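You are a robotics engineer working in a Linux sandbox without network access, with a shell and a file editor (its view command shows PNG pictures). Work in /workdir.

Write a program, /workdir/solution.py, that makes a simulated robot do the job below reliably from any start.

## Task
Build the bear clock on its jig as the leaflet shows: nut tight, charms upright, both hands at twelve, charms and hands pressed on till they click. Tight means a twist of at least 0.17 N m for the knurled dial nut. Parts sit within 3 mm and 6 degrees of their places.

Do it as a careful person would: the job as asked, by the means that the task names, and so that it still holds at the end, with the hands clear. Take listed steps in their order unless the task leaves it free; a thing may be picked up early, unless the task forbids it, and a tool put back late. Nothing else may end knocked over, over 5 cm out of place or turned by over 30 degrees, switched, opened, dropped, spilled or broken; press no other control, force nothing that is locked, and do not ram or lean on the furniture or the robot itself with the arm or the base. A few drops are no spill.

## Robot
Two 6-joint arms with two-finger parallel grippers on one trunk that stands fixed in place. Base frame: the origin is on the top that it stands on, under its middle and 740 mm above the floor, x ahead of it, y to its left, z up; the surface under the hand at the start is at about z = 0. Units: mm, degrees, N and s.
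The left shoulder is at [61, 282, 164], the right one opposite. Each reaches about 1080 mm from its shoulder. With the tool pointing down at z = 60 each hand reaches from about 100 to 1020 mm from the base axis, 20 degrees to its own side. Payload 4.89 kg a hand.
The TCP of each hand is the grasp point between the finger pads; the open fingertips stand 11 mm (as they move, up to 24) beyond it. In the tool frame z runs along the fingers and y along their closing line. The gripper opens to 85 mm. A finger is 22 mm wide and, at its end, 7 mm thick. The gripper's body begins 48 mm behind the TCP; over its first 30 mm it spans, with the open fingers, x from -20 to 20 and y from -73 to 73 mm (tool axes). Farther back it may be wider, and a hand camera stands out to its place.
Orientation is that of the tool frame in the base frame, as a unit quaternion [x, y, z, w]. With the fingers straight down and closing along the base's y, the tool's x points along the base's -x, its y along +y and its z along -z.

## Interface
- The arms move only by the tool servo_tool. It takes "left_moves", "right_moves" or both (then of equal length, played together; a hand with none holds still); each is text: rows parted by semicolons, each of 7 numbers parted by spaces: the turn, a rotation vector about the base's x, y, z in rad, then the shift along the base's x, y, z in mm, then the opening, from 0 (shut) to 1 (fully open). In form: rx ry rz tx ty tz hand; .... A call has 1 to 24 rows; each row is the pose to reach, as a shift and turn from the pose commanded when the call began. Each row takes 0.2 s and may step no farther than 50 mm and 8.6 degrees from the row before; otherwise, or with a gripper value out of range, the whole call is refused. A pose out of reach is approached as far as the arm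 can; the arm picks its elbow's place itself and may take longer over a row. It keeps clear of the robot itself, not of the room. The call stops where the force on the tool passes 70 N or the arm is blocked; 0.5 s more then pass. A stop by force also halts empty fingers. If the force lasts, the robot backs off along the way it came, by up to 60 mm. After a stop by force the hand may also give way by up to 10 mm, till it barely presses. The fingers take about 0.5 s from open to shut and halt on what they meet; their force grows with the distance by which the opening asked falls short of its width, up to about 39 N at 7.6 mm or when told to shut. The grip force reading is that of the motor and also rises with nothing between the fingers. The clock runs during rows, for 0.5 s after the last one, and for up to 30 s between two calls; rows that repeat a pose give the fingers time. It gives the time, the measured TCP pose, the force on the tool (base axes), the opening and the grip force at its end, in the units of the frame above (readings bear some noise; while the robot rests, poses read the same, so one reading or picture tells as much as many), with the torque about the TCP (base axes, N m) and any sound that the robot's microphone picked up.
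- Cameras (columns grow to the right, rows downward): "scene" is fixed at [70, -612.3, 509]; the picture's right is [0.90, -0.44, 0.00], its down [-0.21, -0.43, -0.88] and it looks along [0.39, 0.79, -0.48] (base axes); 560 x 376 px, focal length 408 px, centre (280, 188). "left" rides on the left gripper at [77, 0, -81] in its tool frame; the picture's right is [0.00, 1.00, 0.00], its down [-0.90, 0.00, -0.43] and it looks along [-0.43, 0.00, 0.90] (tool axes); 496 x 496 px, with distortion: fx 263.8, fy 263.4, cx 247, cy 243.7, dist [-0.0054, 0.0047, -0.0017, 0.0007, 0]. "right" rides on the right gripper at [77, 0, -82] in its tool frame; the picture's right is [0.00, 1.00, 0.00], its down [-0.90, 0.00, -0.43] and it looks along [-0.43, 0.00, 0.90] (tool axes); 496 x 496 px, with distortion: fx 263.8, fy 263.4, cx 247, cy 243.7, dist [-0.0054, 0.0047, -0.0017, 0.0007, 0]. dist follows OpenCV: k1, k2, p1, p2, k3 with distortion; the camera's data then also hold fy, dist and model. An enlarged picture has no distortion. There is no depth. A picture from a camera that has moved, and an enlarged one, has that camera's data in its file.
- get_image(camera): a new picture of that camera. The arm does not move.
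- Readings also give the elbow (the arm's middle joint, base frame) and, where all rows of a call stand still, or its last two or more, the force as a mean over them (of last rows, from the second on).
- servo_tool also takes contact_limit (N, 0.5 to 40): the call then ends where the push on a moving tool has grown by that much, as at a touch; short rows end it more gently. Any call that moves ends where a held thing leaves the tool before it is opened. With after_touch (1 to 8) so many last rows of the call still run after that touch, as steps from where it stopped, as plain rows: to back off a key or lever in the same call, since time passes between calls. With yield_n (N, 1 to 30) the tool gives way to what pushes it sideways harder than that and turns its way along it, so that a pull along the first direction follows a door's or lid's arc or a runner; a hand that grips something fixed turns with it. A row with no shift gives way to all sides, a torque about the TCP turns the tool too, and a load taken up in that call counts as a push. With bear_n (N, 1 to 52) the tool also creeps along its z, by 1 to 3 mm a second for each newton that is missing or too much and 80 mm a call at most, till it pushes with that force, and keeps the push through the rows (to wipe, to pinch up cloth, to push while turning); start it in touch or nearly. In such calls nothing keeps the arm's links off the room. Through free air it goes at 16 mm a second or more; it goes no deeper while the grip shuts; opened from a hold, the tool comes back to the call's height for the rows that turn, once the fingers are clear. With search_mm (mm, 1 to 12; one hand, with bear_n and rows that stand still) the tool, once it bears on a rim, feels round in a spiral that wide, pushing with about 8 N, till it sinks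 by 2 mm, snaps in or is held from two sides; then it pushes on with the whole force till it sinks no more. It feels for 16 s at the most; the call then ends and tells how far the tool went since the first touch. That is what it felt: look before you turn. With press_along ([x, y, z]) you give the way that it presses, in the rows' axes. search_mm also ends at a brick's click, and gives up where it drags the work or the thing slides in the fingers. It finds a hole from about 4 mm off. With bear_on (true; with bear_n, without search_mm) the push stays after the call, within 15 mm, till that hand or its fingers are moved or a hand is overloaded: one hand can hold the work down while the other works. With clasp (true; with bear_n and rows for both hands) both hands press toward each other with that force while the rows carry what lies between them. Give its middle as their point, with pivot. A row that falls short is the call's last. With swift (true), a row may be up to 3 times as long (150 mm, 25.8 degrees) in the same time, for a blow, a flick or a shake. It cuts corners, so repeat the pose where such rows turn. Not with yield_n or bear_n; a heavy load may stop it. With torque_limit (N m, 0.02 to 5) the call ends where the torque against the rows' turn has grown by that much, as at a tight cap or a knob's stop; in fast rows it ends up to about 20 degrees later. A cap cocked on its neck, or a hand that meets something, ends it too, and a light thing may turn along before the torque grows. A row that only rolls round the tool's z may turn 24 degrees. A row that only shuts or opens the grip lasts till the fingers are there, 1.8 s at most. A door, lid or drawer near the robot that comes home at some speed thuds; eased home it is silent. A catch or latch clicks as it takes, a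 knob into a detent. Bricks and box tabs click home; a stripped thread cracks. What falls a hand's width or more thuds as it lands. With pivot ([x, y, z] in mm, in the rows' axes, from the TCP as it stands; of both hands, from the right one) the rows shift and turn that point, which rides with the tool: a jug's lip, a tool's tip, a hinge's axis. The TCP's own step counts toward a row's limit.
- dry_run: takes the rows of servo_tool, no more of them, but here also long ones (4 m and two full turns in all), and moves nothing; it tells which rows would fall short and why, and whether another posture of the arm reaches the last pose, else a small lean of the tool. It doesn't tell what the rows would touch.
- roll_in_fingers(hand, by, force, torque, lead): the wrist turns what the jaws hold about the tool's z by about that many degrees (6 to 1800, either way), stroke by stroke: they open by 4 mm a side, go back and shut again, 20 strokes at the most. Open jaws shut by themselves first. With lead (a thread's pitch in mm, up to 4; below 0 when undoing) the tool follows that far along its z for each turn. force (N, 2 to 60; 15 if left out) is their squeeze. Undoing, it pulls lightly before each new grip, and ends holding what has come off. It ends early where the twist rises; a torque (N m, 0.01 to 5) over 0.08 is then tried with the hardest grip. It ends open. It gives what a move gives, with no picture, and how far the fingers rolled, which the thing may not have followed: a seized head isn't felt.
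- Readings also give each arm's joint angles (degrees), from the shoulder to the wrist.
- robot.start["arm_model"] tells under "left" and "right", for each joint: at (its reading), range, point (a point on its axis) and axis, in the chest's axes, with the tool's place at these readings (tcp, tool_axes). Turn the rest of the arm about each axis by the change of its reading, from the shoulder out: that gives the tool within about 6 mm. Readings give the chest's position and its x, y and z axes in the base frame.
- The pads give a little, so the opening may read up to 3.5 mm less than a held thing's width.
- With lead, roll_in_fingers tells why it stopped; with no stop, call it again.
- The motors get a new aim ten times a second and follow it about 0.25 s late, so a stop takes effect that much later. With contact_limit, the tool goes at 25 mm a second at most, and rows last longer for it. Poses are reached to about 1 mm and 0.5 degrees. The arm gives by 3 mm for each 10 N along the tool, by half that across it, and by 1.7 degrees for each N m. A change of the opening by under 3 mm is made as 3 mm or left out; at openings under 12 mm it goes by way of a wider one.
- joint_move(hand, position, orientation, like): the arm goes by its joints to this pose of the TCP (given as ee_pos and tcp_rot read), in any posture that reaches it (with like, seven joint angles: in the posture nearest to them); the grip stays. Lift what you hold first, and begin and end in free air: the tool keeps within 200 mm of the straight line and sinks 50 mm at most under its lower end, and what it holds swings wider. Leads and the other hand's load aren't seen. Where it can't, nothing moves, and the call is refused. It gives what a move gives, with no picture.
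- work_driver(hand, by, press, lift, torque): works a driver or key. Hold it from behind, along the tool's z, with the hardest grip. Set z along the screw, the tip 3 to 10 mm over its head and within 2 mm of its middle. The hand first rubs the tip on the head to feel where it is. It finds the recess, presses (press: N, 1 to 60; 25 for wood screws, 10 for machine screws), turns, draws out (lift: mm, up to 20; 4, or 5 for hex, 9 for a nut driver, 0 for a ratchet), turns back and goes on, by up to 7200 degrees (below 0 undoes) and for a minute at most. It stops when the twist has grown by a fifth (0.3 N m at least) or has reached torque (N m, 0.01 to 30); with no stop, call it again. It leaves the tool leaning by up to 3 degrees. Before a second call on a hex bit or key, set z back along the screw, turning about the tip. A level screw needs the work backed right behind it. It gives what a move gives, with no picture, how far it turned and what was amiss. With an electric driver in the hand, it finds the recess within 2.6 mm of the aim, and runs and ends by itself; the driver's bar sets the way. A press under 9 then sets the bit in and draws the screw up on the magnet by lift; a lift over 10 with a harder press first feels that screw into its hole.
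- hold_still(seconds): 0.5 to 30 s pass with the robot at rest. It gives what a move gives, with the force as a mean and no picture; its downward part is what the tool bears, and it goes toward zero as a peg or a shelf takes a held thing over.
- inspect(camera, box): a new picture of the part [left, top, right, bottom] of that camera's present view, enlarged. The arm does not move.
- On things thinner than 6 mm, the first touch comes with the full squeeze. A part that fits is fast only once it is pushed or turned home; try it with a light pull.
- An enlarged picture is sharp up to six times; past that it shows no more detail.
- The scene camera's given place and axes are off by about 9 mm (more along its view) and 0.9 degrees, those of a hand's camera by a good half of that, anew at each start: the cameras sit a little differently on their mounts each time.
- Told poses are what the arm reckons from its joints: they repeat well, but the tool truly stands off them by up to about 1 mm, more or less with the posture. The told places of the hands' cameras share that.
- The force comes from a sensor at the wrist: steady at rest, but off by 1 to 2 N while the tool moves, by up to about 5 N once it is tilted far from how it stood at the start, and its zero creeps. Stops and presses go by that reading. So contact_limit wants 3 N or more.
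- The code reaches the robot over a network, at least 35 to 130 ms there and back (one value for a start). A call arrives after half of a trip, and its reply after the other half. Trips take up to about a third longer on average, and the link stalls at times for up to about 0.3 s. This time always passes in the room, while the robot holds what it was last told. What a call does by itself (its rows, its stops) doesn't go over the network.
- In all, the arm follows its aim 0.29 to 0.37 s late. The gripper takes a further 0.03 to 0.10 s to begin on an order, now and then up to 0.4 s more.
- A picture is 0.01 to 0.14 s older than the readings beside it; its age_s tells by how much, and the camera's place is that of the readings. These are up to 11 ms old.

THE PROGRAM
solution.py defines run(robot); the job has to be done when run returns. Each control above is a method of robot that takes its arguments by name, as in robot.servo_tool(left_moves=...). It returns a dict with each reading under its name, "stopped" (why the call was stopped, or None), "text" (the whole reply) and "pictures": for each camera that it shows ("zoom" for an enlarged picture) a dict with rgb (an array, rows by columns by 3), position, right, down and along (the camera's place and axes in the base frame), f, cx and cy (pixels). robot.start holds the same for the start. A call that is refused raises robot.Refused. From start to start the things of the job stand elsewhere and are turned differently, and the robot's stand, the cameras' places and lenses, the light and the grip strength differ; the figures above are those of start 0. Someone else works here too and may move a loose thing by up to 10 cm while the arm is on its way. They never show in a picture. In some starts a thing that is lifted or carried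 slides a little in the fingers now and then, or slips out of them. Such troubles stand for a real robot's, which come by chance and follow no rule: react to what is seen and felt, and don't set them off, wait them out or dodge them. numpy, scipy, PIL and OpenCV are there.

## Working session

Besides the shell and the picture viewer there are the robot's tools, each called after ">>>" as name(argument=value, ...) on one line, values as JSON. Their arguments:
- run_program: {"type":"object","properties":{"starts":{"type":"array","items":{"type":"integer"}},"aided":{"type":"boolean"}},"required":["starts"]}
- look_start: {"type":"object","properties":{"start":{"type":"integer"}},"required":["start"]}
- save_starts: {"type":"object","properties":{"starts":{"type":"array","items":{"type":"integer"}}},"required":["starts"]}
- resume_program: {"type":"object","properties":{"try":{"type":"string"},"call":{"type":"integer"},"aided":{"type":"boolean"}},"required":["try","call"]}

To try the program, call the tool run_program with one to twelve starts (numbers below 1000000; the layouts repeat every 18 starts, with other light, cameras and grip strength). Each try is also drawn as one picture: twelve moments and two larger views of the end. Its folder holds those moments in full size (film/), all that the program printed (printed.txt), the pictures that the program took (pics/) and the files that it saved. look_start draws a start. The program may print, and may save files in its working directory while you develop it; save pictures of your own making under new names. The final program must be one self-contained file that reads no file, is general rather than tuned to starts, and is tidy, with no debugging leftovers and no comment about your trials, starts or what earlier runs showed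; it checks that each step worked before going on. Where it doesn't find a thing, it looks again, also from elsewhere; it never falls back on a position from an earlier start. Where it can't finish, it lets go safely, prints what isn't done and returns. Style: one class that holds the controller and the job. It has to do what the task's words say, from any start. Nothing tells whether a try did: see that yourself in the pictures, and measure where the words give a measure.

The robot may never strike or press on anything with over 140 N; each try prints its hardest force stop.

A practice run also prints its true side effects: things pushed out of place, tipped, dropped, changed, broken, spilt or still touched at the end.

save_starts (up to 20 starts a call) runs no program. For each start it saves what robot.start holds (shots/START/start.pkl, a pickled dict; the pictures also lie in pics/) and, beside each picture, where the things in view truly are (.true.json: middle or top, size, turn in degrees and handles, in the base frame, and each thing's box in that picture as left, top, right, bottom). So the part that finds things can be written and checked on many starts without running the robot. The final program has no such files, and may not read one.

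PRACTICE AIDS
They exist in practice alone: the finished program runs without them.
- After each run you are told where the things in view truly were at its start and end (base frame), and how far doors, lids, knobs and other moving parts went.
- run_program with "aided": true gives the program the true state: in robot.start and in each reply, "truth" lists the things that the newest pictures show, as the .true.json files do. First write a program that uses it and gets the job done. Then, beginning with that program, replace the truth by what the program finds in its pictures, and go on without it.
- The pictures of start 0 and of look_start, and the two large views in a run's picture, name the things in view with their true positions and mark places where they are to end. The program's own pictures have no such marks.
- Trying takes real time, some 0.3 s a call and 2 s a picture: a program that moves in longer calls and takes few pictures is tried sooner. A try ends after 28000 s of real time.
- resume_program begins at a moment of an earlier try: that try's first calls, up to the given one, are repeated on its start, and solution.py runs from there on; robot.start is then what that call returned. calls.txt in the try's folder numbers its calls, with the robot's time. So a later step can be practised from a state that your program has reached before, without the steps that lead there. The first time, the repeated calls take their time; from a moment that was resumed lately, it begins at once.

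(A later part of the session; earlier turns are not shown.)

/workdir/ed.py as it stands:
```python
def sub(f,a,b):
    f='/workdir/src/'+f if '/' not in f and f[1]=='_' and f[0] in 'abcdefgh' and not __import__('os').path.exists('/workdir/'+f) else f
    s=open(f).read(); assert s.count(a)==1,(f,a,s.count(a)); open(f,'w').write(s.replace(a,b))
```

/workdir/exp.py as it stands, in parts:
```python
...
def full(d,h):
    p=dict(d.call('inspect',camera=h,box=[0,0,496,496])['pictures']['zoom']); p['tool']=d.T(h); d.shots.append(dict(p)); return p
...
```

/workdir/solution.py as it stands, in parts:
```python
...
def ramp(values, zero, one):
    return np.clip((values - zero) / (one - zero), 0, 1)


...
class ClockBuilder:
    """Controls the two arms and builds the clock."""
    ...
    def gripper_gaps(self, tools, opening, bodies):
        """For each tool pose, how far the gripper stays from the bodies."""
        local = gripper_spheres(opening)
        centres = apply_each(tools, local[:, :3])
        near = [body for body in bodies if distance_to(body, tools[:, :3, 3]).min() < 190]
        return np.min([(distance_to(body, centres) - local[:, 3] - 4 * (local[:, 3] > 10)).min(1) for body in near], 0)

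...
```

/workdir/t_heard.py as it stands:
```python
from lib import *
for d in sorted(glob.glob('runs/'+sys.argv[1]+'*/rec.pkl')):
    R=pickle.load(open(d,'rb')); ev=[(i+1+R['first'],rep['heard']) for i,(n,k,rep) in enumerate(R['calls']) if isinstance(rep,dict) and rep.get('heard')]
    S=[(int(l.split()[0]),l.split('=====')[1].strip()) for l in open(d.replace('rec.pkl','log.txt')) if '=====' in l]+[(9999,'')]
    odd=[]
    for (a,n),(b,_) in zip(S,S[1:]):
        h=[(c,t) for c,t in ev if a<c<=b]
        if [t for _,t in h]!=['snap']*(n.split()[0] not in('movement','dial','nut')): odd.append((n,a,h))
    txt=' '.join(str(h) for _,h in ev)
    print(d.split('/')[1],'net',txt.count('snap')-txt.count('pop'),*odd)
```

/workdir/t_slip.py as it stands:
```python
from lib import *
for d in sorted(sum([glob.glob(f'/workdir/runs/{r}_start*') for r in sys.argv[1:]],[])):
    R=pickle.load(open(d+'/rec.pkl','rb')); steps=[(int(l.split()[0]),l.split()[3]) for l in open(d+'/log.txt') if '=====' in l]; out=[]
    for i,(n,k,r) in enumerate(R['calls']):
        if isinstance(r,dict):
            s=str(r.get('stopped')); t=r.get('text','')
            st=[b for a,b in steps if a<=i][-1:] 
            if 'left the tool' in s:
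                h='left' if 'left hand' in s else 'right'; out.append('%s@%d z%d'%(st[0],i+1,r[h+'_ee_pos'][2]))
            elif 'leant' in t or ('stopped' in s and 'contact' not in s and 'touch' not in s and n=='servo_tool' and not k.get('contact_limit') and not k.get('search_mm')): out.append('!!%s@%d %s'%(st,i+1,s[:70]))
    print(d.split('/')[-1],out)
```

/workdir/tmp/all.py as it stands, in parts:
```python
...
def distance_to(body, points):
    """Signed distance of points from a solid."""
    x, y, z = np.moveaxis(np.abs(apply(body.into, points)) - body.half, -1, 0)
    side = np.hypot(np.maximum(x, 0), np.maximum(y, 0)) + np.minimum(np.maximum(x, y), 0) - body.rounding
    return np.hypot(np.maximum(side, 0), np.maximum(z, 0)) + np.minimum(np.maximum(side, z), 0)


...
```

```bash
cd /workdir; cat src/j_job.py; cat build.py; cat job.sh
```

```text
    # ------------------------------------------------------------------------ the job

    def hemmed_in(self, place):
        """Whether the clock will be in the way of taking a part: on the jig, between it and an arm, or behind it."""
        offset = place - self.jig[:3, 3]
        near_arm = min(np.linalg.norm((place - shoulder)[:2]) for shoulder in SHOULDER.values()) < 240
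        return np.linalg.norm(offset[:2]) < (170 if near_arm else 118) or SIDE[self.main] * offset[1] > 90

    def make_room(self):
        """Moves parts to free spots while they can still be reached."""
        for kind in ("nut", *CLICKING) * 2:
            for hint in [hint for hint in self.hints[kind] if 1 < hint.votes and self.hemmed_in(hint.place)]:
                part = self.identify(kind, hint)
                self.note("MAKE ROOM", kind, hint.place, part is not None)  #dev
                hand, grip, _ = self.take(part, self.jig @ shift(z=DIAL_TOP)) if part else (None, None, None)
                if hand:
                    self.put_aside(hand, kind, inverse(grip.pose), self.jig)

    def mount_movement(self):
        self.fit("movement", shift(z=NEST_FLOOR))
        del self.hints["movement"]
        self.room["movement"] = []
        self.room["spindle"] = [column(self.jig, 6, 0, NEST_FLOOR + 53), solid(self.jig, 28, 28, 0, NEST_FLOOR + 16)]

    def mount_nut(self):
        """Sets the nut on the thread and runs it down till it is tight on the dial."""
        hand = self.fit("nut", shift(z=THREAD))
        yaw, proud, tight = yaw_of(self.tool(hand) @ DOWN), THREAD, False
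        for _ in range(10):
            tool = planar(*self.dial[:2, 3], DIAL_TOP + max(3.5, proud + 2.2) + fingertip(25), yaw) @ DOWN
            self.set_opening(hand, 38)
            self.slide(hand, tool, step=8, contact_limit=8)
            self.settle(hand, tool)
            reply = self.command("roll_in_fingers", hand=hand, by=-360 if tight else 720, force=15, torque=NUT_TORQUE, lead=1 - 2 * tight)
            self.note("rolled", self.tool(hand)[:3, 3], reply.get("fingers rolled"), reply["stopped"])  #dev
            self.opening[hand] = self.width(hand)
            tight, proud = "torque asked" in str(reply["stopped"]) and not tight, proud - 2
            if tight:
                self.slide(hand, shift(z=STANDOFF) @ tool, step=12)
                _, pose = self.inspect_seat(hand, "nut", np.eye(4))
                proud = THREAD if pose is None else pose[2, 3] - DIAL_TOP
                if proud < 2:
                    self.note_mounted([("nut", np.eye(4))])
                    del self.hints["nut"]
                    return
        raise RuntimeError("the nut does not come tight")

    def note_mounted(self, parts):
        self.mounted, self.room["mounted"] = parts, []
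        for kind, offset in parts:
            outline, _, top = KINDS[kind].layers[0]
            self.room["mounted"].append(column(self.dial @ offset, np.linalg.norm(outline, axis=1).max(), 0, top))

    def secure(self):
        """While a click is owing, as after a finger has popped a neighbour, goes over the charms again, the nearest first."""
        parts, place = self.mounted, self.tool(self.active)
        due = sum(kind in CLICKING for kind, _ in parts)
        for kind, offset in sorted(parts[:-1], key=lambda part: apart(self.dial @ part[1], place)[0]):
            if self.clicks < due and kind in CHARMS:
                self.note("SECURE", kind, self.clicks, due)  #dev
                self.note_mounted([part for part in parts if part[1] is not offset])
                seat, self.heard = self.dial @ offset, ""
                hand, grip, straight = self.approach(Record(kind=kind, pose=seat, pictures=[], relayed=True), seat)
                if straight:
                    self.set_opening(hand, grip.width + 6)
                    if not self.retouch(hand, kind, offset, inverse(grip.pose)):
                        raise RuntimeError("a %s has come loose" % kind)
                self.note_mounted(parts)
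        self.clicks = due

    def mount_part(self, kind, offset):
        self.fit(kind, offset)
        self.note_mounted(self.mounted + [(kind, offset)])
        self.secure()

    def steps(self):
        yield "movement", self.mount_movement
        yield "dial", self.mount_dial
        yield "nut", self.mount_nut
        for first, kind in enumerate(CHARMS):
            for hour in range(first, 12, 3):
                yield "%s at %d" % (kind, hour or 12), partial(self.mount_part, kind, shift(*hour_mark(hour), -7.5))
        yield "hour hand", partial(self.mount_part, "hour hand", shift(z=11.7))
        yield "minute hand", partial(self.mount_part, "minute hand", shift(z=21.5))

    def clear_away(self):
        """Lets go of whatever a hand still holds, and takes the hands away from the work."""
        hand = self.active
        if self.holding(hand):
            self.lower_till_borne(hand)
            self.let_go(hand)
            self.retreat(hand)
        self.park(hand)

    def build(self):
        """Does the job step by step and prints how it went."""
        steps = list(self.steps())
        if self.done: steps = steps[len(self.done):]  #dev
        try:
            if self.jig is None: self.survey()  #dev
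            self.survey()  #final
            while steps:
                self.snap(steps[0][0]); self.tag = steps[0][0]  #dev
                steps[0][1]()
                self.done.append(steps[0][0])  #dev
                steps.pop(0)
            print("The clock is built.")
        except (RuntimeError, self.robot.Refused) as trouble:
            print("Stopped, as %s. Not done: %s." % (trouble, ", ".join(name for name, _ in steps)))
        try:
            self.clear_away()
        except (RuntimeError, self.robot.Refused) as trouble:
            print("The hand stays where it is, as %s." % trouble)


def run(robot):
    ClockBuilder(robot).build()
"""build.py [experiment.py] -> dev solution.py ; build.py final -> clean solution.py"""
import sys,glob,re
def source(final=False):
    L=''.join(open(f).read() for f in sorted(glob.glob('/workdir/src/*.py'))).splitlines(True)
    return ''.join(l.replace('  #final','') for l in L if not l.rstrip().endswith('#dev' if final else '#final'))
if __name__=='__main__':
    s=source()
    if sys.argv[1]=='final': s=source(True)
    else: s+=open('/workdir/dev.py').read()+'\n'+open(sys.argv[1]).read()
    open('/workdir/solution.py','w').write(s); compile(s,'solution.py','exec'); print(len(s.splitlines()),'lines')
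#!/bin/bash
# job.sh [until [run]] : dev build of the job (first <until> steps); resumes find their state by the clock
cd /workdir; cp e_job.py tmp/e.py
echo "UNTIL=${1:-0}; RESUME='$2'" >> tmp/e.py
[ -n "$DROP" ] && echo "DROP=$DROP" >> tmp/e.py
[ -n "$SETUP" ] && echo "SETUP='''$SETUP'''" >> tmp/e.py
python3 build.py tmp/e.py
```

```bash
cd /workdir; cat src/g_grasp.py
```

```text
    # ------------------------------------------------------------------------ picking up and putting down

    def gripper_gaps(self, tools, opening, bodies):
        """For each tool pose, how far the gripper stays from the bodies."""
        local = gripper_spheres(opening)
        centres = apply_each(tools, local[:, :3])
        near = [body for body in bodies if distance_to(body, tools[:, :3, 3]).min() < 190]
        return np.min([(distance_to(body, centres) - local[:, 3] - 4 * (local[:, 3] > 10)).min(1) for body in near], 0)

    def reachable(self, hand, tools, opening, bodies, margin=0.7, load=NO_LOAD):
        return self.clearance(hand, joints_for(hand, tools), bodies, opening, load).min() > margin

    def round_part(self, part):
        """The obstacles that count while a loose part is being taken."""
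        others = [hint.place for group in self.hints.values() for hint in group]
        return (self.obstacles(["clutter"] + ["movement"] * (part.kind == "movement"))
                + [column(shift(*place), 17, -10, 9) for place in others if 60 < np.linalg.norm(place - part.pose[:3, 3]) < 200])

    def round_seat(self, kind):
        """The obstacles that count while a part is being seated."""
        return self.obstacles(["clutter", "spindle", "movement"] + ["jig"] * (kind == "movement"))

    def can_seat(self, hand, kind, seated, width, margin):
        return (self.reachable(hand, [seated, shift(z=50) @ seated], width + 5, self.round_seat(kind), margin)
                and self.reachable(hand, shift(z=-15) @ seated, width, []))

    def crowd(self, part):
        """Points round a part at which all its pictures show some other thing."""
        steps = np.arange(-54, 55, 3.0)
        points = apply(part.pose, KINDS[part.kind].middle) + np.array(list(product(steps, steps, (-8, -3, 2, 7))))
        points = points[points[:, 2] > 1]
        for picture in part.pictures:
            own = cv2.dilate(silhouette(picture, KINDS[part.kind].layers, part.pose), np.ones((15, 15), np.uint8)) > 0
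            if len(points):
                points = points[sample(membership(picture, "other") * ~own * (1 - picture.robot), project(picture, points)) > 0.6]
        return points

    def grip_costs(self, part, tools, widths):
        """What it costs to take a part with the tool in each pose: for leaning, for neighbours and for earlier failures."""
        costs, crowd = np.degrees(np.arccos(np.clip(-tools[:, 2, 2], -1, 1))) / 25, self.crowd(part)
        for index, (tool, width) in enumerate(zip(tools, widths)):
            x, y, z = apply(inverse(tool), crowd).T
            costs[index] += min(40, ((np.abs(x) < 13) & (np.abs(y) < (width + PLAY) / 2 + 9) & (z < fingertip(width) + 1)).sum()) / 4
        for failed in self.failed_grips:
            costs += 3 * (np.linalg.norm(tools[:, :3, 3] - failed[:3, 3], axis=1) < 25) * (np.abs(tools[:, :3, 1] @ failed[:3, 1]) > 0.95)
        return costs

    def grip_choices(self, part, seat):
        """Clear ways to take a part, the best first: (hand, grip, whether it can go straight to its seat)."""
        grips = [grip for grip in KINDS[part.kind].grips if (part.pose @ grip.pose)[2, 2] < -0.3]
        yield from self.clear_grips(part, seat, grips)
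        for roll in (14, 26):
            yield from self.clear_grips(part, seat, [askew(grip, side * roll) for grip in grips if grip.plain for side in (1, -1)])

    def clear_grips(self, part, seat, grips):
        local = np.array([grip.approach for grip in grips])
        widths, pitches, plain, costs = np.array([(grip.width, grip.pitch, grip.plain, grip.cost) for grip in grips]).T
        tools, place = part.pose @ local, part.pose[:3, 3]
        bodies, cramped = self.round_part(part), np.zeros(len(grips))
        usable, direct = np.ones(len(grips), bool), (plain > 0) & (np.abs(pitches) <= 10 * (part.kind in CLICKING))
        for width in np.unique(widths.round()):
            group = widths.round() == width
            usable[group] = np.minimum(*(self.gripper_gaps(tools[group], width + extra, bodies) for extra in (0, PLAY))) > 0.9
            group &= usable & direct
            if group.any():
                direct[group] = self.gripper_gaps(seat @ local[group], width + 5, self.round_seat(part.kind)) > 0.9
            if group.any() and part.kind in CHARMS:
                cramped[group] = 10 * ramp(self.gripper_gaps(seat @ local[group], width + 6, self.room["mounted"]), 4.5, 0)
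        costs[usable] += self.grip_costs(part, tools[usable], widths[usable])
        costs += np.maximum(pitches / 25, -pitches / 12)
        choices = []
        for hand in self.calibrated:
            at_part, at_seat = joints_for(hand, tools)[:, 5], joints_for(hand, seat @ local)[:, 5]
            fetching = costs + self.awkwardness(hand, place) + np.abs(at_part - self.joints(hand)[5]) / 300
            seating = fetching + cramped + self.awkwardness(hand, seat[:3, 3]) + np.abs(at_seat - at_part) / 300 + np.abs(pitches) / 10
            choices += [(fetching[index] + 7.5, index, hand, False) for index in np.flatnonzero(usable & np.isfinite(fetching))]
            choices += [(seating[index] - part.relayed * 20, index, hand, True) for index in np.flatnonzero(usable & direct & np.isfinite(seating))]
        for cost, index, hand, straight in sorted(choices):
            tool, width = tools[index], widths[index]
            way = [tool, tool @ shift(z=-20), tool @ shift(z=-STANDOFF), shift(z=12) @ tool @ shift(z=-STANDOFF)]
            if self.reachable(hand, way, width + PLAY, bodies) and (not straight or self.can_seat(hand, part.kind, seat @ local[index], width, 0.7)):
                self.note("grip", hand, straight, "cost", cost, "dir", round(yaw_of(local[index] @ DOWN)), "pitch", pitches[index], "own", grips[index].cost)  #dev
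                yield hand, grips[index], straight

    def approach(self, part, seat):
        """Goes to the stand-off of the best grip that an arm gets to. Returns that choice, or three times None."""
        balked = []
        for hand, grip, straight in self.grip_choices(part, seat):
            standoff = part.pose @ grip.approach @ shift(z=-STANDOFF)
            if not any(hand == other and apart(standoff, pose)[1] < 25 for other, pose in balked):
                self.set_opening(hand, grip.width + PLAY)
                if self.travel(hand, standoff, ["movement"] * (part.kind == "movement")) and self.attainable(hand, [part.pose @ grip.approach]):
                    return hand, grip, straight
                balked.append((hand, standoff))
            if len(balked) > 6:
                break
        return None, None, None

    def holding(self, hand):
        return self.width(hand) > 6 and self.opening[hand] == 0

    def let_go(self, hand, play=7.0):
        self.set_opening(hand, self.width(hand) + play)
        self.load[hand] = NO_LOAD

    def lower_till_borne(self, hand):
        """Lowers what the hand holds till something bears it."""
        if self.holding(hand):
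            now = self.tool(hand)
            self.slide(hand, shift(z=fingertip(0) - now[2, 3]) @ now, step=4, contact_limit=4)

    def close_on(self, hand, goal, width):
        """Feels forward to a pose and shuts the fingers. Tells whether they hold something of the width."""
        opening = self.opening[hand]
        self.slide(hand, goal @ shift(z=-20))
        self.slide(hand, goal, step=4, rest=1, contact_limit=6)
        self.note("down", (self.tool(hand) - goal)[:3, 3], self.state["stopped"] is not None)  #dev
        if apart(self.tool(hand), goal)[0] < 2.5:
            self.set_opening(hand, 0)
            self.note("shut", self.width(hand), width)  #dev
            if abs(self.width(hand) - width) < 4:
                return True
            self.set_opening(hand, opening)
        self.failed_grips.append(goal)
        self.slide(hand, goal @ shift(z=-STANDOFF), step=15)
        return False

    def pick(self, hand, part, grip):
        """From the stand-off, checks that the part is still there and lifts it. Tells whether it is held.

        A part that is hidden or glares from here is taken once a second look has found it unmoved.
        """
        model = KINDS[part.kind]
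        picture = self.photograph(hand, apply(part.pose, model.centre), model.length[1] + 45)
        pose, merit = fit_part([picture], part.kind, part.pose, (4, 4, 0.02, 0.02, 0.02, 3))
        self.note("standoff", merit, _show(pose), (pose - part.pose)[:3, 3])  #dev
        if merit < 0.4:
            pose = part.pose
            self.unconfirmed.append(pose[:3, 3])
            if (np.linalg.norm(self.unconfirmed - pose[:3, 3], axis=1) < 3).sum() < 2:
                return False
        if not self.close_on(hand, pose @ grip.approach, grip.width):
            return False
        self.follow(hand, [shift(z=rise) @ pose @ grip.approach @ shift(z=-back) for rise, back in ((4, 0), (12, 0), (12, 18), (12, STANDOFF))])
        self.load[hand] = spheres_at(apply(inverse(grip.pose), model.hull[::len(model.hull) // 24]), 3)
        return self.holding(hand)

    def take(self, part, seat):
        """Picks a part up: returns the hand, the grip and whether it suits the seat. If that fails, looks again and returns three times None."""
        hand, grip, straight = self.approach(part, seat)
        if hand is None:
            self.note("NO GRIP", part.kind, _show(part.pose))  #dev
            self.nudge(part)
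        elif self.pick(hand, part, grip):
            return hand, grip, straight
        self.recover(self.active, part.kind, part.pose[:3, 3])
        return None, None, None

    def ways_out(self, start, bodies):
        """The level directions in which a part can slide from a point, those that lead to most room first."""
        ways = lifted(ring(1, 24), 0)
        tracks = start + np.arange(0, NUDGE + 1, 10)[:, None, None] * ways
        below, above = (np.min([distance_to(body, tracks + [0, 0, rise]) for body in bodies[1:] + PEDESTALS], 0) for rise in (0, 62))
        out = np.min([np.linalg.norm((tracks - shoulder)[..., :2], axis=2) for shoulder in SHOULDER.values()], 0)
        merit = np.minimum(below, 30) + np.minimum(above, 40) + np.minimum(out, 300)
        good = (below.min(0) > np.clip(below[0] - 2, 0, 16)) & (merit[-1] > merit[0] - 1)
        return ways[good][np.argsort(self.random.uniform(0, 8, 24)[good] - merit[-1, good])]

    def nudges(self, part):
        """Clear ways to push a part toward more room with the shut fingers: the hand and the tool's poses."""
        hull, middle = apply(part.pose, KINDS[part.kind].hull), apply(part.pose, KINDS[part.kind].middle) * [1, 1, 0]
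        bodies, spheres, bottom, top = self.round_part(part), gripper_spheres(0), hull[:, 2].min(), hull[:, 2].max()
        tools = np.array([turn("z", bearing) @ turn("y", lean) @ turn("z", spin) @ DOWN @ shift(z=-fingertip(0))
                          for lean, bearing, spin in product(range(8, 70, 12), range(0, 360, 20), range(0, 360, 45))])
        centres = apply_each(tools, spheres[:, :3])
        for way, height in product(self.ways_out(middle + [0, 0, bottom + 3], bodies), (bottom + 3, top - 7)):
            lift = height - centres[:, spheres[:, 3] == 0, 2].min(1)
            low = centres[..., 2] - spheres[:, 3] + lift[:, None] < top
            back = np.where(low, centres @ way + spheres[:, 3], -np.inf).max(1) - ((hull - middle) @ way).min() + 2
            starts = tools.copy()
            starts[:, :3, 3] += middle + np.outer(lift, [0, 0, 1]) - np.outer(back, way)
            strokes = np.stack([starts @ shift(z=-STANDOFF), starts, shift(*way * NUDGE) @ starts], 1)
            clear = np.min([self.gripper_gaps(strokes[:, index], 0, bodies) for index in range(3)], 0) > 0.9
            for stroke, hand in product(strokes[clear][np.argsort(back[clear])], self.calibrated):
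                if self.reachable(hand, stroke, 0, bodies):
                    yield hand, stroke
                    break

    def nudge(self, part):
        """Pushes a part that no grip reaches out of its corner."""
        for _, (hand, (standoff, start, end)) in zip(range(6), self.nudges(part)):
            self.note("NUDGE", hand, _show(start @ DOWN), (end - start)[:3, 3])  #dev
            self.set_opening(hand, 2)
            if self.travel(hand, standoff) and self.attainable(hand, [start, between(start, end, 0.5)]):
                if not self.slide(hand, start, step=4, rest=1, contact_limit=5):
                    self.slide(hand, end, step=4, contact_limit=6)
                self.slide(hand, self.tool(hand) @ shift(z=-STANDOFF), step=15)
                self.set_opening(hand, 25)
                return

    def measure_held(self, hand, kind, held):
        """How a part sits in the fingers, starting from how it is thought to; None if it cannot be told."""
        model = KINDS[kind]
        picture = self.photograph(hand, apply(self.tool(hand) @ held, model.centre), model.length[1] + 25)
        tool, pads = self.tool(hand), shift(z=fingertip(self.width(hand)) - 3)
        best = fit_part([picture], kind, tool @ held, (2, 2, 2, 0.03, 0.03, 5), tool)
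        first = best[1]  #dev
        for x, z, pitch, yaw in product((0, -4, 4), (0, 4), (0, -15, 15), (0, -8, 8, -15, 15) if kind in POINTERS else [0]):
            if best[1] < 0.7 or (x, z, pitch) == (0, 0, 0):
                guess = tool @ shift(x, 0, z) @ pads @ turn("y", pitch) @ inverse(pads) @ held @ turn("z", yaw)
                pose, merit = fit_part([picture], kind, guess, (3, 3, 3, 0.5, 5, 10), tool)
                slid = np.linalg.norm(apply(pose - tool @ held, model.middle))
                best = max(best, (pose, merit - 0.04 - 0.012 * slid), key=lambda found: found[1])
        self.note("held", first, best[1], apply(inverse(tool) @ best[0], model.middle) - apply(held, model.middle), np.degrees(rotation_between(held, inverse(tool) @ best[0])))  #dev
        return inverse(tool) @ best[0] if best[1] > 0.35 else None

    def free_spots(self, seat):
        """Places on the bare table from which a hand can take a part to the seat, the best first."""
        hand = min(self.calibrated, key=lambda hand: self.awkwardness(hand, seat[:3, 3]) - 1.4 * (hand != self.active))
        spots = np.array([(x, self.jig[1, 3] - SIDE[self.main] * y, 0) for x in range(180, 601, 20) for y in range(-60, 501, 20)], float)
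        spots = spots[np.abs(np.linalg.norm(spots - SHOULDER[hand], axis=1) - 570) < 240]
        room = np.min([distance_to(body, spots + [0, 0, 5]) for body in self.obstacles(("table", "clutter")) + PEDESTALS], 0)
        for group in self.hints.values():
            for hint in group:
                room = np.minimum(room, np.linalg.norm(spots - hint.place, axis=1) - 35)
        bare = np.zeros(len(spots))
        around = spots[:, None] + lifted(np.vstack([ring(12, 6), ring(26, 12), ring(40, 18)]), 0)
        for picture in self.bench:
            table = (np.hypot(picture.colours[..., 0], picture.colours[..., 1]) < 0.12) * (1 - picture.robot)
            bare = np.maximum(bare, sample(table.astype(np.float32), project(picture, around)).mean(1))
        merit = np.minimum(room, 70) + 300 * bare - np.linalg.norm(spots - seat[:3, 3], axis=1) / 20 + self.random.uniform(0, 10, len(spots))
        return spots[room > 20][np.argsort(-merit[room > 20])]

    def set_down(self, hand, kind, held, seat):
        """Puts the held part on a free spot, as nearly face up as the gripper allows."""
        model, opening, bodies = KINDS[kind], self.width(hand) + 7, self.obstacles(("clutter",))
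        face, spheres, spots = held[:3, 2], gripper_spheres(opening), self.free_spots(seat)
        by_faces = int(abs(face[1]) > 0.7)
        wanted = np.degrees(np.arctan2(face[by_faces], -face[2]))
        spots = spots[np.linalg.norm(spots - SHOULDER[hand], axis=1) < 900][:40]
        for short, spot, yaw in product((0, 20, 40, 50, 60, 80, 100, 110, 120), spots, self.random.permutation(12) * 30):
            tool = turn("z", yaw) @ turn("yx"[by_faces], wanted - np.sign(wanted) * min(short, abs(wanted))) @ DOWN
            if short == 0:
                tool = twist([0, 0, 0, *np.degrees(np.cross(tool[:3, :3] @ face, [0, 0, 1]))]) @ tool
            lowest = apply(tool @ held, model.hull)[:, 2].min()
            drop = max(0.0, lowest + 1 - (apply(tool, spheres[:, :3])[:, 2] - 1.2 * spheres[:, 3]).min())
            tool = shift(*(spot - apply(tool @ held, model.middle))[:2], drop - lowest) @ tool
            way = [shift(z=45) @ tool, tool, shift(z=8) @ tool @ shift(z=-STANDOFF)]
            if drop < 1.5 + min(short, 60) / 5 and self.reachable(hand, way, opening, bodies, 0.5) and self.travel(hand, way[0]):
                self.note("set down", spot, "short", short, "lean", wanted, "drop", drop)  #dev
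                self.slide(hand, shift(z=6) @ tool)
                self.slide(hand, shift(z=-3 * (drop == 0)) @ tool, step=1.2, contact_limit=3.5)
                self.let_go(hand)
                self.slide(hand, way[2], step=15)
                self.hints[kind].append(Record(place=spot + [0, 0, 10], votes=RELAYED))
                self.nut_face = tool[:3, :3] @ face if kind == "nut" else self.nut_face
                return
            if not self.holding(hand):
                return self.recover(hand, kind, self.tool(hand)[:3, 3])
        raise RuntimeError("there is no room to put the %s down" % kind)

    def recover(self, hand, kind, place):
        """After a part was missed or lost: looks afresh round the place where it was."""
        self.note("RECOVER", kind, place, self.state["stopped"])  #dev
        self.load[hand] = NO_LOAD
        if self.opening[hand] == 0:
            self.set_opening(hand, 25)
        self.forget(kind, place)
        line = np.array([(*place[:2], z) for z in range(120, -3, -2)], float)
        inside = np.min([distance_to(body, line) for body in self.obstacles(IMAGINED)], 0) < 0
        self.gather_hints(self.look_round(hand, line[np.argmax(inside)] + [0, 0, 12], 360, 480, [25, 25]))
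```

```bash
cd /workdir; export OMP_NUM_THREADS=1; python3 t_heard.py 048 | cut -c1-220; python3 t_slip.py 048 | cut -c1-220
```

```text
048_start108 net 14
048_start109 net 14 ('heart at 10', 494, [(533, 'snap'), (543, 'pop'), (544, 'snap')])
048_start113 net 0
048_start114 net 14
048_start119 net 14
048_start123 net 14
048_start128 net 0
048_start133 net 14
048_start134 net 14
048_start139 net 14
048_start142 net 14
048_start143 net 0
048_start108 []
048_start109 []
048_start113 []
048_start114 ['bear@295 z123']
048_start119 ['minute@711 z141']
048_start123 []
048_start128 []
048_start133 ['movement@82 z95']
048_start134 []
048_start139 []
048_start142 []
048_start143 []
```

```bash
cd /workdir; export OMP_NUM_THREADS=1; python3 - <<'E'
from ed import sub
sub('/workdir/src/g_grasp.py','''        return np.min([(distance_to(body, centres) - local[:, 3] - 4 * (local[:, 3] > 10)).min(1) for body in near], 0)
''','''        gaps = [(distance_to(body, centres) - local[:, 3] - 4 * (local[:, 3] > 10)).min(1) for body in near]
        return np.min(gaps + [np.full(len(tools), 190.0)], 0)
''')
E
grep -n "np.min(\[\|np.max(\[\|min(\[\| max(\[" src/*.py | cut -c1-200; cat dev.py e_job.py
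```

```text
src/c_vision.py:275:            "other": lambda: np.max([brown, brass, grey, ramp(-red, 0.0, 0.1)], 0)}[kind]().astype(np.float32)
src/d_motion.py:190:            passed = int(np.argmin([np.dot(apart(self.tool(hand), pose), (1, 6)) for pose in poses]))
src/g_grasp.py:165:        below, above = (np.min([distance_to(body, tracks + [0, 0, rise]) for body in bodies[1:] + PEDESTALS], 0) for rise in (0, 62))
src/g_grasp.py:166:        out = np.min([np.linalg.norm((tracks - shoulder)[..., :2], axis=2) for shoulder in SHOULDER.values()], 0)
src/g_grasp.py:185:            clear = np.min([self.gripper_gaps(strokes[:, index], 0, bodies) for index in range(3)], 0) > 0.9
src/g_grasp.py:224:        room = np.min([distance_to(body, spots + [0, 0, 5]) for body in self.obstacles(("table", "clutter")) + PEDESTALS], 0)
src/g_grasp.py:272:        inside = np.min([distance_to(body, line) for body in self.obstacles(IMAGINED)], 0) < 0


# ---- development harness
import pickle as _pk, time as _tm, traceback as _tb, os as _os
np.set_printoptions(precision=2, suppress=True, linewidth=170)
class _Rec:
    def __init__(s, r):
        s.r = r; s.start = r.start; s.Refused = r.Refused; s.calls = []; s.n = s.first = 0; s.truth = r.start.get('truth')
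    def __getattr__(s, name):
        def f(**k):
            s.n += 1
            try: rep = getattr(s.r, name)(**k)
            except s.Refused as e:
                s.calls.append((name, k, ('refused', str(e)))); raise
            lite = {a: b for a, b in rep.items() if a != 'pictures'}
            lite['pictures'] = {c: {a: (cv2.imencode('.png', np.asarray(b))[1] if a == 'rgb' else b) for a, b in p.items()} for c, p in (rep.get('pictures') or {}).items()}
            s.calls.append((name, k, lite)); return rep
        return f
def _note(self, *a):
    with open('log.txt', 'a') as f: print('%4d %6.1f' % (self.robot.n, self.state['clock']), *[round(float(x), 2) if isinstance(x, (float, np.floating)) else x for x in a], file=f)
def _keep(self, p, target):
    p.tint = self.tint[p.hand]; p.call = self.robot.n; p.target = target; p.tag = getattr(self, 'tag', '')
    _PICS.append({k: v for k, v in vars(p).items() if k != 'rgb'})
def _snap(self, name):
    d = {k: v for k, v in vars(self).items() if k not in ('robot', 'state', 'overviews', 'bench', 'steps', 'follow', 'bring')}; d['where'] = self.tool(self.active)[:3, 3]
    if not _os.path.exists('bench.pkl'): _pk.dump([Record(**{k: (v.astype(np.float16) if k == 'colours' else v) for k, v in vars(p).items() if k not in ('smooth', 'fields', 'rgb')}) for p in self.bench], open('bench.pkl', 'wb'))
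    _pk.dump(d, open('state_%d.pkl' % self.robot.n, 'wb')); self.note('=====', name)
_PICS = []
FIRST_CALL = 0
ClockBuilder.note = _note; ClockBuilder.keep = _keep; ClockBuilder.snap = _snap
def _dump(r):
    st = {a: b for a, b in r.start.items()}
    _pk.dump(dict(start=st, calls=r.calls, pics=_PICS, first=r.first), open('rec.pkl', 'wb'))
def _show(T): return '(%.1f %.1f %.1f yaw %.1f tilt %.1f)' % (*T[:3, 3], yaw_of(T), tilt_of(T))
def run(robot):
    r = _Rec(robot); t = _tm.process_time()
    try: experiment(r)
    except Exception:
        print(_tb.format_exc()[-900:])
    finally:
        _dump(r); print('cpu %.0f s' % (_tm.process_time() - t))
def experiment(r):
    import glob
    now=r.start
    if now['clock']>0:
        for f in sorted(glob.glob('/workdir/runs/*/log.txt'),reverse=True):
            hit=[l.split() for l in open(f) if '=====' in l and abs(float(l.split()[1])-now['clock'])<0.3]
            d=_os.path.dirname(f)
            if hit and (not RESUME or RESUME in d):
                st=_pk.load(open('%s/state_%s.pkl'%(d,hit[0][0]),'rb'))
                if np.abs(st.pop('where')-now[st['active']+'_ee_pos']).max()>1: continue
                r.start=dict(now,pictures=_pk.load(open(d+'/rec.pkl','rb'))['start']['pictures']); b=ClockBuilder(r)
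                vars(b).update(st); b.bench=_pk.load(open(d+'/bench.pkl','rb')); r.n=r.first=int(hit[0][0]); print('from',d,hit[0]); break
        else:
            d='/workdir/runs/'+RESUME; hit=[l.split() for l in open(d+'/log.txt') if '=====' in l and float(l.split()[1])<now['clock']][-1]
            st=_pk.load(open('%s/state_%s.pkl'%(d,hit[0]),'rb')); st.pop('where')
            r.start=dict(now,pictures=_pk.load(open(d+'/rec.pkl','rb'))['start']['pictures']); b=ClockBuilder(r)
            vars(b).update(st); b.bench=_pk.load(open(d+'/bench.pkl','rb')); b.opening={h:min(85.,now[h+'_gripper_width']) for h in SIDE}; print('mid-step from',d,hit)
            b.active=min(SIDE,key=lambda h:-np.abs(b.joints(h)-PARKED).max()); b.hints[' '.join(hit[3:]).split(' at')[0]]=[Record(place=b.jig[:3,3]+[0,0,85],votes=1)]
        b.at_rest=False; b.room['mast']=MAST
        if 'clicks' not in st: b.clicks=sum(k in CLICKING for k,_ in b.mounted)
        exec(SETUP)
        if FLIP: b.nut_face=np.array([0,0,-1.])
        b.overviews={h:[np.full((64,64,3),np.exp([4.8+b.tint[h][0],4.8,4.8-b.tint[h][1]])-4,np.float32).repeat(40,0).repeat(40,1)] if h in b.tint else b.overviews[h] for h in SIDE}
    else: b=ClockBuilder(r); b.tag='survey'
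    if UNTIL:
        every=list(b.steps()); b.steps=lambda: every[:UNTIL]
    if DROP: hook(b)
    b.build()
    print('done',len(b.done),'clock',b.state['clock'])
def hook(b):
    "practice only: lets go of a carried part at a random moment, to exercise the recovery"
    import random,collections
    rnd=random.Random(int(np.asarray(b.robot.start['pictures']['left']['rgb'],int).sum())); orig=b.follow; n=collections.Counter()
    def follow(hand,poses,**o):
        kind=b.tag.split(' at')[0]
        chance=b.holding(hand) and len(poses)>5 and not o and not n[b.tag]; n['c'+kind]+=chance
        if chance and rnd.random()<DROP.get(kind,DROP.get('*',0))*(n['cdial']**2 if kind=='dial' else 1):
            n[b.tag]+=1; orig(hand,poses[:rnd.randrange(len(poses)//2 if n['cdial']==1 and kind=='dial' else 2,len(poses))]); b.note('TEST DROP',b.tool(hand)[:3,3])
            b.opening[hand]=min(85,b.width(hand)+14); orig(hand,[b.tool(hand)]*3); b.opening[hand]=0; orig(hand,[b.tool(hand)]*3)
            return 'dropped'
        return orig(hand,poses,**o)
    b.follow=follow
SETUP=''; DROP=None; RESUME=None; UNTIL=0; FLIP=0
```

```bash
cd /workdir; cat src/h_fit.py src/f_parts.py
```

```text
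    # ------------------------------------------------------------------------ fitting small parts

    def seat_of(self, kind, offset):
        return (self.jig if kind == "movement" else self.dial) @ offset

    def sight_seat(self, hand, kind, offset, hiding):
        """Measures a seat from where the hand is, by the jig or the dial; the part itself is at hiding."""
        seat = self.seat_of(kind, offset)
        picture = self.photograph(hand, seat[:3, 3], 340)
        for name, pose in [(kind, hiding)] + [(name, self.dial @ place) for name, place in self.mounted]:
            picture.robot[cv2.dilate(silhouette(picture, KINDS[name].layers, pose), np.ones((5, 5), np.uint8)) > 0] = 1
        base, agreement, _ = fit_pose([picture], seat @ inverse(offset), printed(JIG_EDGES if kind == "movement" else DIAL_EDGES),
                                      [5, 4, 3, 2, 1.5, 1, 0.7], slack=[3, 3, 1, 0.1, 0.1, 3])
        self.note("base", agreement, _show(base))  #dev
        if agreement < 0.4:
            return seat
        if kind != "movement":
            self.dial = planar(*base[:2, 3], DIAL_TOP, yaw_of(base))
        return base @ offset

    def hold_over(self, hand, kind, offset, held):
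        """Carries a part over its seat and measures both.

        Returns how the part is held, and the tool's pose with the part seated, which is None
        where the part sits too badly in the fingers.
        """
        above = shift(z=ENTRY[kind] + 24) @ self.seat_of(kind, offset) @ inverse(held)
        measured = self.measure_held(hand, kind, held) if self.travel(hand, above) and self.holding(hand) else None
        if measured is None:
            return held, None
        seat = self.sight_seat(hand, kind, offset, self.tool(hand) @ measured)
        if KINDS[kind].period == 1:
            measured = measured @ turn("z", yaw_of(inverse(self.tool(hand) @ measured) @ seat))
        seated = seat @ inverse(measured)
        fits = tilt_of(seated @ DOWN) < (5 if kind == "nut" else 25) and self.can_seat(hand, kind, seated, self.width(hand), -1.5)
        return measured, seated if fits else None

    def bring(self, kind, offset):
        """Fetches a part to above its seat. Returns the hand, how the part is held and the tool's pose with it seated."""
        for _ in range(12):
            seat = self.seat_of(kind, offset)
            hand, grip, straight = self.take(self.locate(kind), seat)
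            if hand is None:
                continue
            if kind == "movement":
                self.room["movement"] = []
            held, seated = self.hold_over(hand, kind, offset, inverse(grip.pose)) if straight else (inverse(grip.pose), None)
            if seated is not None:
                return hand, held, seated
            self.put_aside(hand, kind, held, seat)
        raise RuntimeError("the %s cannot be brought to its place" % kind)

    def put_aside(self, hand, kind, held, seat):
        """Puts the held part down for a better grip, or looks for it if it is gone."""
        if self.holding(hand):
            measured = self.measure_held(hand, kind, held)
            self.set_down(hand, kind, held if measured is None else measured, seat)
        else:
            self.recover(hand, kind, self.tool(hand)[:3, 3])

    def clicked(self):
        return self.heard.rfind("snap") > self.heard.rfind("pop")

    def push(self, hand, seated, force, depth):
        """Pushes down, at most by a depth past a pose, till the force is felt. Returns by how much the tool is short."""
        goal = shift(z=-depth) @ seated
        self.slide(hand, goal, step=max(1.0, apart(self.tool(hand), goal)[0] / 21), contact_limit=force)
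        self.note("pushed", force, (self.tool(hand) - seated)[:3, 3], self.heard.split(), self.state["stopped"] is not None)  #dev
        return self.tool(hand)[2, 3] - seated[2, 3]

    def insert(self, hand, kind, seated, feel):
        """Lowers the held part into its seat; with feel, it feels round for the way in. Returns by how much it is short.

        A clock hand is only threaded on: once it has clicked, it cannot be set straight.
        """
        above = shift(z=ENTRY[kind] + 3) @ seated
        self.heard = ""
        if self.slide(hand, above, step=5, contact_limit=6) and self.tool(hand)[2, 3] > above[2, 3] + 3:
            self.note("SEAT BLOCKED", (self.tool(hand) - seated)[:3, 3])  #dev
            return np.inf
        self.settle(hand, above)
        force, depth = (22, 10) if kind in CHARMS else (7, 5)
        if kind in POINTERS:
            seated, depth, feel = shift(z=2) @ seated, 1, True
        short = self.push(hand, seated, force, depth)
        if feel and short > 2.5 and not self.clicked() and self.holding(hand):
            self.follow(hand, [self.tool(hand)] * 2, bear_n=force, search_mm=3, press_along=[0, 0, -1])
            short = self.tool(hand)[2, 3] - seated[2, 3]
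            self.note("SEARCHED", (self.tool(hand) - seated)[:3, 3], self.heard.split())  #dev
        if kind in CHARMS and short < 4.5 and not self.clicked():
            short = self.push(hand, seated, 32, 14)
        return 0.0 if self.clicked() else short

    def place(self, kind, offset):
        """Brings a part into its seat and lets go. Returns the hand and how it held the part, None if it did not go in."""
        hand, held, seated = self.bring(kind, offset)
        for attempt in range(3):
            short = self.insert(hand, kind, seated, attempt > 0)
            upside_down = kind == "nut" and short < -3
            if short < 2.5 and not upside_down:
                self.let_go(hand, 6)
                self.slide(hand, shift(z=STANDOFF) @ self.tool(hand), step=12)
                return hand, held
            self.slide(hand, shift(z=ENTRY[kind] + 24) @ seated, step=10)
            held, seated = (held @ NUT_FLIP, None) if upside_down else self.hold_over(hand, kind, offset, held)
            if seated is None or short == np.inf:
                break
        self.put_aside(hand, kind, held, self.seat_of(kind, offset))
        return hand, None

    def inspect_seat(self, hand, kind, offset):
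        """From above a seat: its pose and that of the part in it, None if none is seen. A charm that leans counts as proud."""
        model = KINDS[kind]
        seat = self.sight_seat(hand, kind, offset, self.seat_of(kind, offset))
        picture = self.photograph(hand, apply(seat, model.centre), model.length[1] + 30)
        best = None, 0.4
        for yaw in sorted(range(-63, 64, 7), key=abs)[:None if kind in POINTERS else 9]:
            if best[1] < 0.65:
                found = fit_part([picture], kind, seat @ turn("z", yaw), (0.15, 0.15, 2, 0.05, 0.05, 6))
                best = max(best, found, key=lambda one: one[1])
        self.note("seated", kind, best[1], best[0] is not None and _show(inverse(seat) @ best[0]))  #dev
        if best[0] is None and kind in CHARMS and membership(picture, kind)[silhouette(picture, model.layers, seat) > 0].mean() > 0.4:
            return seat, seat @ shift(z=ENTRY[kind])
        return seat, best[0]

    def turn_home(self, hand, pose, seat, held, width):
        """Takes a seated part again and turns it upright."""
        start = planar(*seat[:2, 3], pose[2, 3], yaw_of(pose)) @ inverse(held)
        self.opening[hand] = width + 6
        self.slide(hand, start @ shift(z=-STANDOFF), rest=3)
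        if self.close_on(hand, start, width):
            self.slide(hand, planar(*seat[:2, 3], pose[2, 3], yaw_of(seat)) @ inverse(held), rest=2)
            self.let_go(hand, 6)
            self.slide(hand, shift(z=STANDOFF) @ self.tool(hand), step=12)

    def press_on(self, hand, kind, seat):
        """Presses on the top of a part with the fingertips."""
        above, opening = self.tool(hand), self.opening[hand]
        touching = planar(*apply(seat, [0, 0, KINDS[kind].layers[0][2] + 0.5 + fingertip(0)]), yaw_of(above @ DOWN)) @ DOWN
        self.set_opening(hand, 9 if kind == "hour hand" else 6)
        self.slide(hand, shift(z=12) @ touching, rest=1)
        self.settle(hand, shift(z=12) @ touching, 0.7)
        self.push(hand, touching, 38, 15)
        self.slide(hand, above, step=12)
        self.set_opening(hand, opening)

    def retouch(self, hand, kind, offset, held):
        """Turns and presses a seated part till a picture shows that it sits right. Tells whether it does."""
        width, before, overshoot, presses = self.opening[hand] - 6, 0.0, 0.0, 0
        for attempt in range(12):
            if kind in POINTERS:
                self.set_opening(hand, FULL_OPENING)
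            seat, pose = self.inspect_seat(hand, kind, offset)
            if pose is None and not self.clicked():
                return False
            error = np.eye(4) if pose is None else inverse(seat) @ pose
            wrong = wrap(yaw_of(error), KINDS[kind].period)
            if abs(wrong) > 10 and attempt > 0 and kind in CHARMS and not self.clicked():
                break
            if abs(wrong) > min(5, (2 if kind in POINTERS and not self.clicked() else 3.5) + attempt / 3):
                self.note("TURN HOME")  #dev
                before, overshoot = wrong, overshoot + 3 if abs(wrong - before) < 2 else 1.0
                self.turn_home(hand, pose, seat @ turn("z", -np.sign(wrong) * overshoot), held, width)
            elif kind in CLICKING and not self.clicked() and (presses < 2 or error[2, 3] > 0.8):
                if presses == 4:
                    break
                self.note("PRESS ON")  #dev
                presses += 1
                self.press_on(hand, kind, seat)
            else:
                return True
        return False

    def fit(self, kind, offset):
        """Mounts a part and returns the hand that did."""
        for _ in range(5):
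            hand, held = self.place(kind, offset)
            if held is not None and self.retouch(hand, kind, offset, held):
                return hand
            if self.clicked():
                break
            self.recover(hand, kind, self.seat_of(kind, offset)[:3, 3])
        raise RuntimeError("the %s does not sit right in its place" % kind)

    # ------------------------------------------------------------------------ finding parts

    def landing(self, picture, pixel, kind):
        """Where a part seen at the pixel would lie, or None if the line of sight meets no place for one."""
        line = on_plane(picture, pixel, np.arange(min(280, picture.camera[2, 3]), -3, -2)[:, None])
        first = {name: min(np.argmax(np.r_[distance_to(body, line) < 0, True]) for body in group)
                 for name, group in self.room.items() if name not in ("clutter", "unexplored", "movement") and group}
        support = min(first, key=first.get)
        place = line[max(0, first[support] - 6)]
        taken = [((self.dial @ offset)[:3, 3], 19 if name == kind else 10 * (kind not in POINTERS)) for name, offset in self.mounted]
        if support == "dial":
            taken += [(spot, 19) for spot in apply(self.dial, lifted(EARS * 1.05, 10))]
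        if (support in ("leaflet", "mast", "walls") or place[0] < -30 or any(np.linalg.norm((place - spot)[:2]) < radius for spot, radius in taken)
                or any(distance_to(body, place) < 0 for body in PEDESTALS + self.room["unexplored"][::3] * ("leaflet" in self.room))):
            return None
        return place

    def sightings(self, picture, kind):
        """The patches in a picture that may be parts of the kind, each with its place."""
        found, model = [], KINDS[kind]
        depth = np.linalg.norm(on_plane(picture, [PICTURE / 2] * 2, 10) - picture.camera[:3, 3])
        for outline in blobs(picture, kind, depth):
            middle, sides, _ = cv2.minAreaRect(outline)
            place = self.landing(picture, middle, kind)
            if place is not None:
                sight = place - picture.camera[:3, 3]
                scale = sight @ picture.camera[:3, 2] / picture.focal
                area = cv2.contourArea(outline) * scale ** 2 * (unit(sight) @ picture.camera[:3, 2])
                if model.length[0] < max(sides) * scale < model.length[1] and model.area[0] < area < model.area[1]:
                    found.append(Record(place=place, outline=outline))
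        return found

    def gather_hints(self, pictures):
        """Notes where parts seem to lie."""
        for picture, kind in product(pictures, self.hints):
            for seen in self.sightings(picture, kind):
                known = [hint for hint in self.hints[kind] if np.linalg.norm((hint.place - seen.place)[:2]) < 25]
                if known:
                    known[0].votes += 1
                else:
                    self.hints[kind].append(Record(place=seen.place, votes=1))
        self.room["movement"] = [column(shift(*hint.place[:2]), 52, 0, 56) for hint in self.hints.get("movement", ())]

    def forget(self, kind, place):
        self.hints[kind] = [hint for hint in self.hints[kind] if np.linalg.norm((hint.place - place)[:2]) > 25]

    def floating(self, kind, pose):
        """How far a part in this pose is above its support. A peg may stick in a hole of a board."""
        bodies = self.obstacles(IMAGINED)
        whole, body = (min(distance_to(body, apply(pose, points)).min() for body in bodies)
                       for points in (KINDS[kind].hull, KINDS[kind].corners))
        return min(whole, body - 0.35, key=abs) if tilt_of(pose) < 12 and pose[2, 3] > 4 else whole

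    def unrest(self, kind, pose):
        return max(0.0, abs(self.floating(kind, pose)) - 1.5)

    def recognise(self, kind, pictures, views, near):
        """The pose of the part whose patches the views show, and a merit up to 1."""
        poses, misses = guess_poses(views, kind, near)
        likely = np.argsort(misses + 0.15 * (1 - poses[:, 2, 2]))[:120]
        likely = likely[np.argsort([misses[index] + 0.06 * self.unrest(kind, poses[index]) for index in likely])]
        upright = np.argsort(misses + 100 * (poses[:, 2, 2] < 0.99))[:4 if KINDS[kind].period > 1 else 1]
        tried, best = [], (None, 0.0)
        for guess in poses[np.r_[upright, likely]]:
            if len(tried) < 16 and best[1] < 0.75 and all(apart(guess, other)[1] > 20 for other in tried):
                pose, merit = fit_part(pictures, kind, guess, (50, 50, 50, 8, 8, 40), by_colour=True)
                merit -= 0.03 * self.unrest(kind, pose) + 0.1 * (tilt_of(pose) > 110)
                tried.append(guess)
                best = max(best, (pose, merit), key=lambda found: found[1])
        self.tried = len(tried)  #dev
        if best[1] > 0.3 and tilt_of(best[0]) < 6:
            level = fit_part(pictures, kind, planar(*best[0][:3, 3], yaw_of(best[0])), (3, 3, 3, 0.01, 0.01, 5))
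            return level if level[1] > best[1] - 0.08 else best
        return best

    def examine(self, hand, kind, place):
        """Looks closely at a place from up to three sides. Returns the part there, or None, and the number of looks."""
        pictures, views = [], []
        for slant in (32, 32, 20):
            picture = self.look(hand, place, 160 + KINDS[kind].length[1], 90 + KINDS[kind].length[1], slant, pictures)
            if picture is None:
                break
            pictures.append(picture)
            seen = sorted(self.sightings(picture, kind), key=lambda patch: np.linalg.norm(patch.place - place))
            if seen and np.linalg.norm(seen[0].place - place) < (25 if views else 50):
                views.append((picture, seen[0].outline))
                place = seen[0].place
            if len(pictures) > 1:
                pose, merit = self.recognise(kind, pictures, views, place) if views else (None, 0.0)
                self.note("examined", kind, place, len(views), merit, pose is not None and (_show(pose), round(self.floating(kind, pose), 1)))  #dev
                if merit > (0.6 if len(pictures) == 2 else 0.45):
                    if kind == "nut" and pose[:3, 2] @ self.nut_face < 0:
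                        pose = pose @ NUT_FLIP
                    if kind == "movement":
                        pose = best_quarter(pictures, pose, HANGER_EDGES)
                    gap = self.floating(kind, pose)
                    return Record(kind=kind, pose=shift(z=-gap * (gap < 2.5)) @ pose, pictures=pictures), len(pictures)
                if merit < 0.2:
                    break
        if pictures:
            self.gather_hints([self.photograph(hand, place, 480)])
        return None, len(pictures)

    def awkwardness(self, hand, place):
        """A cost for working at a place with a hand: close to its base, far out, or after a change of arms."""
        distance = np.linalg.norm((place - SHOULDER[hand])[..., :2], axis=-1)
        return 5 * ramp(distance, 270, 170) + 4 * ramp(distance, 850, 920) + 1.5 * (hand != self.active)

    def identify(self, kind, hint):
        """The part that a hint points to, or None; the hint is used up."""
        self.forget(kind, hint.place)
        for hand in sorted(self.calibrated, key=lambda hand: self.awkwardness(hand, hint.place)):
            part, looks = self.examine(hand, kind, hint.place)
            if part:
                self.forget(kind, part.pose[:3, 3])
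                part.relayed = hint.votes >= RELAYED
            if part or looks > 1:
                return part
        return None

    def locate(self, kind):
        """Finds a loose part of the kind, searching the bench again when the hints run out. One on the clock comes first."""
        def promise(hint):
            distance = np.linalg.norm(hint.place - self.jig[:3, 3])
            return 25 * hint.votes - distance + 1e4 * (distance < 170 and hint.place[2] > DIAL_TOP)

        for slant in (None, 34, 12, 45):
            if slant:
                self.gather_hints(self.overview(slant))
            tried = [np.full(3, np.inf)]
            while True:
                hints = [hint for hint in self.hints[kind] if np.linalg.norm(tried - hint.place, axis=1).min() > 20]
                if not hints:
                    break
                hint = max(hints, key=promise)
                tried.append(hint.place)
                part = self.identify(kind, hint)
                if part:
                    return part
        raise RuntimeError("no loose %s is to be seen" % kind)
```

```bash
cd /workdir; export OMP_NUM_THREADS=1; python3 - <<'E'
from ed import sub
sub('/workdir/src/j_job.py','''        except (RuntimeError, self.robot.Refused) as trouble:
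            print("Stopped, as''','''        except Exception as trouble:
            if not isinstance(trouble, RuntimeError): print(_tb.format_exc()[-700:])  #dev
            print("Stopped, as''')
sub('/workdir/src/j_job.py','''        except (RuntimeError, self.robot.Refused) as trouble:
            print("The hand''','''        except Exception as trouble:
            print("The hand''')
E
./job.sh; python3 - <<'E'
import importlib.util,numpy as np
s=importlib.util.spec_from_file_location('s','/workdir/solution.py'); m=importlib.util.module_from_spec(s); s.loader.exec_module(m)
print(m.ClockBuilder.gripper_gaps(None,np.array([np.eye(4)]*3),20,[]), m.ramp(np.array([190.]),4.5,0))
E
```

```text
2158 lines
[190. 190. 190.] [0.]
```

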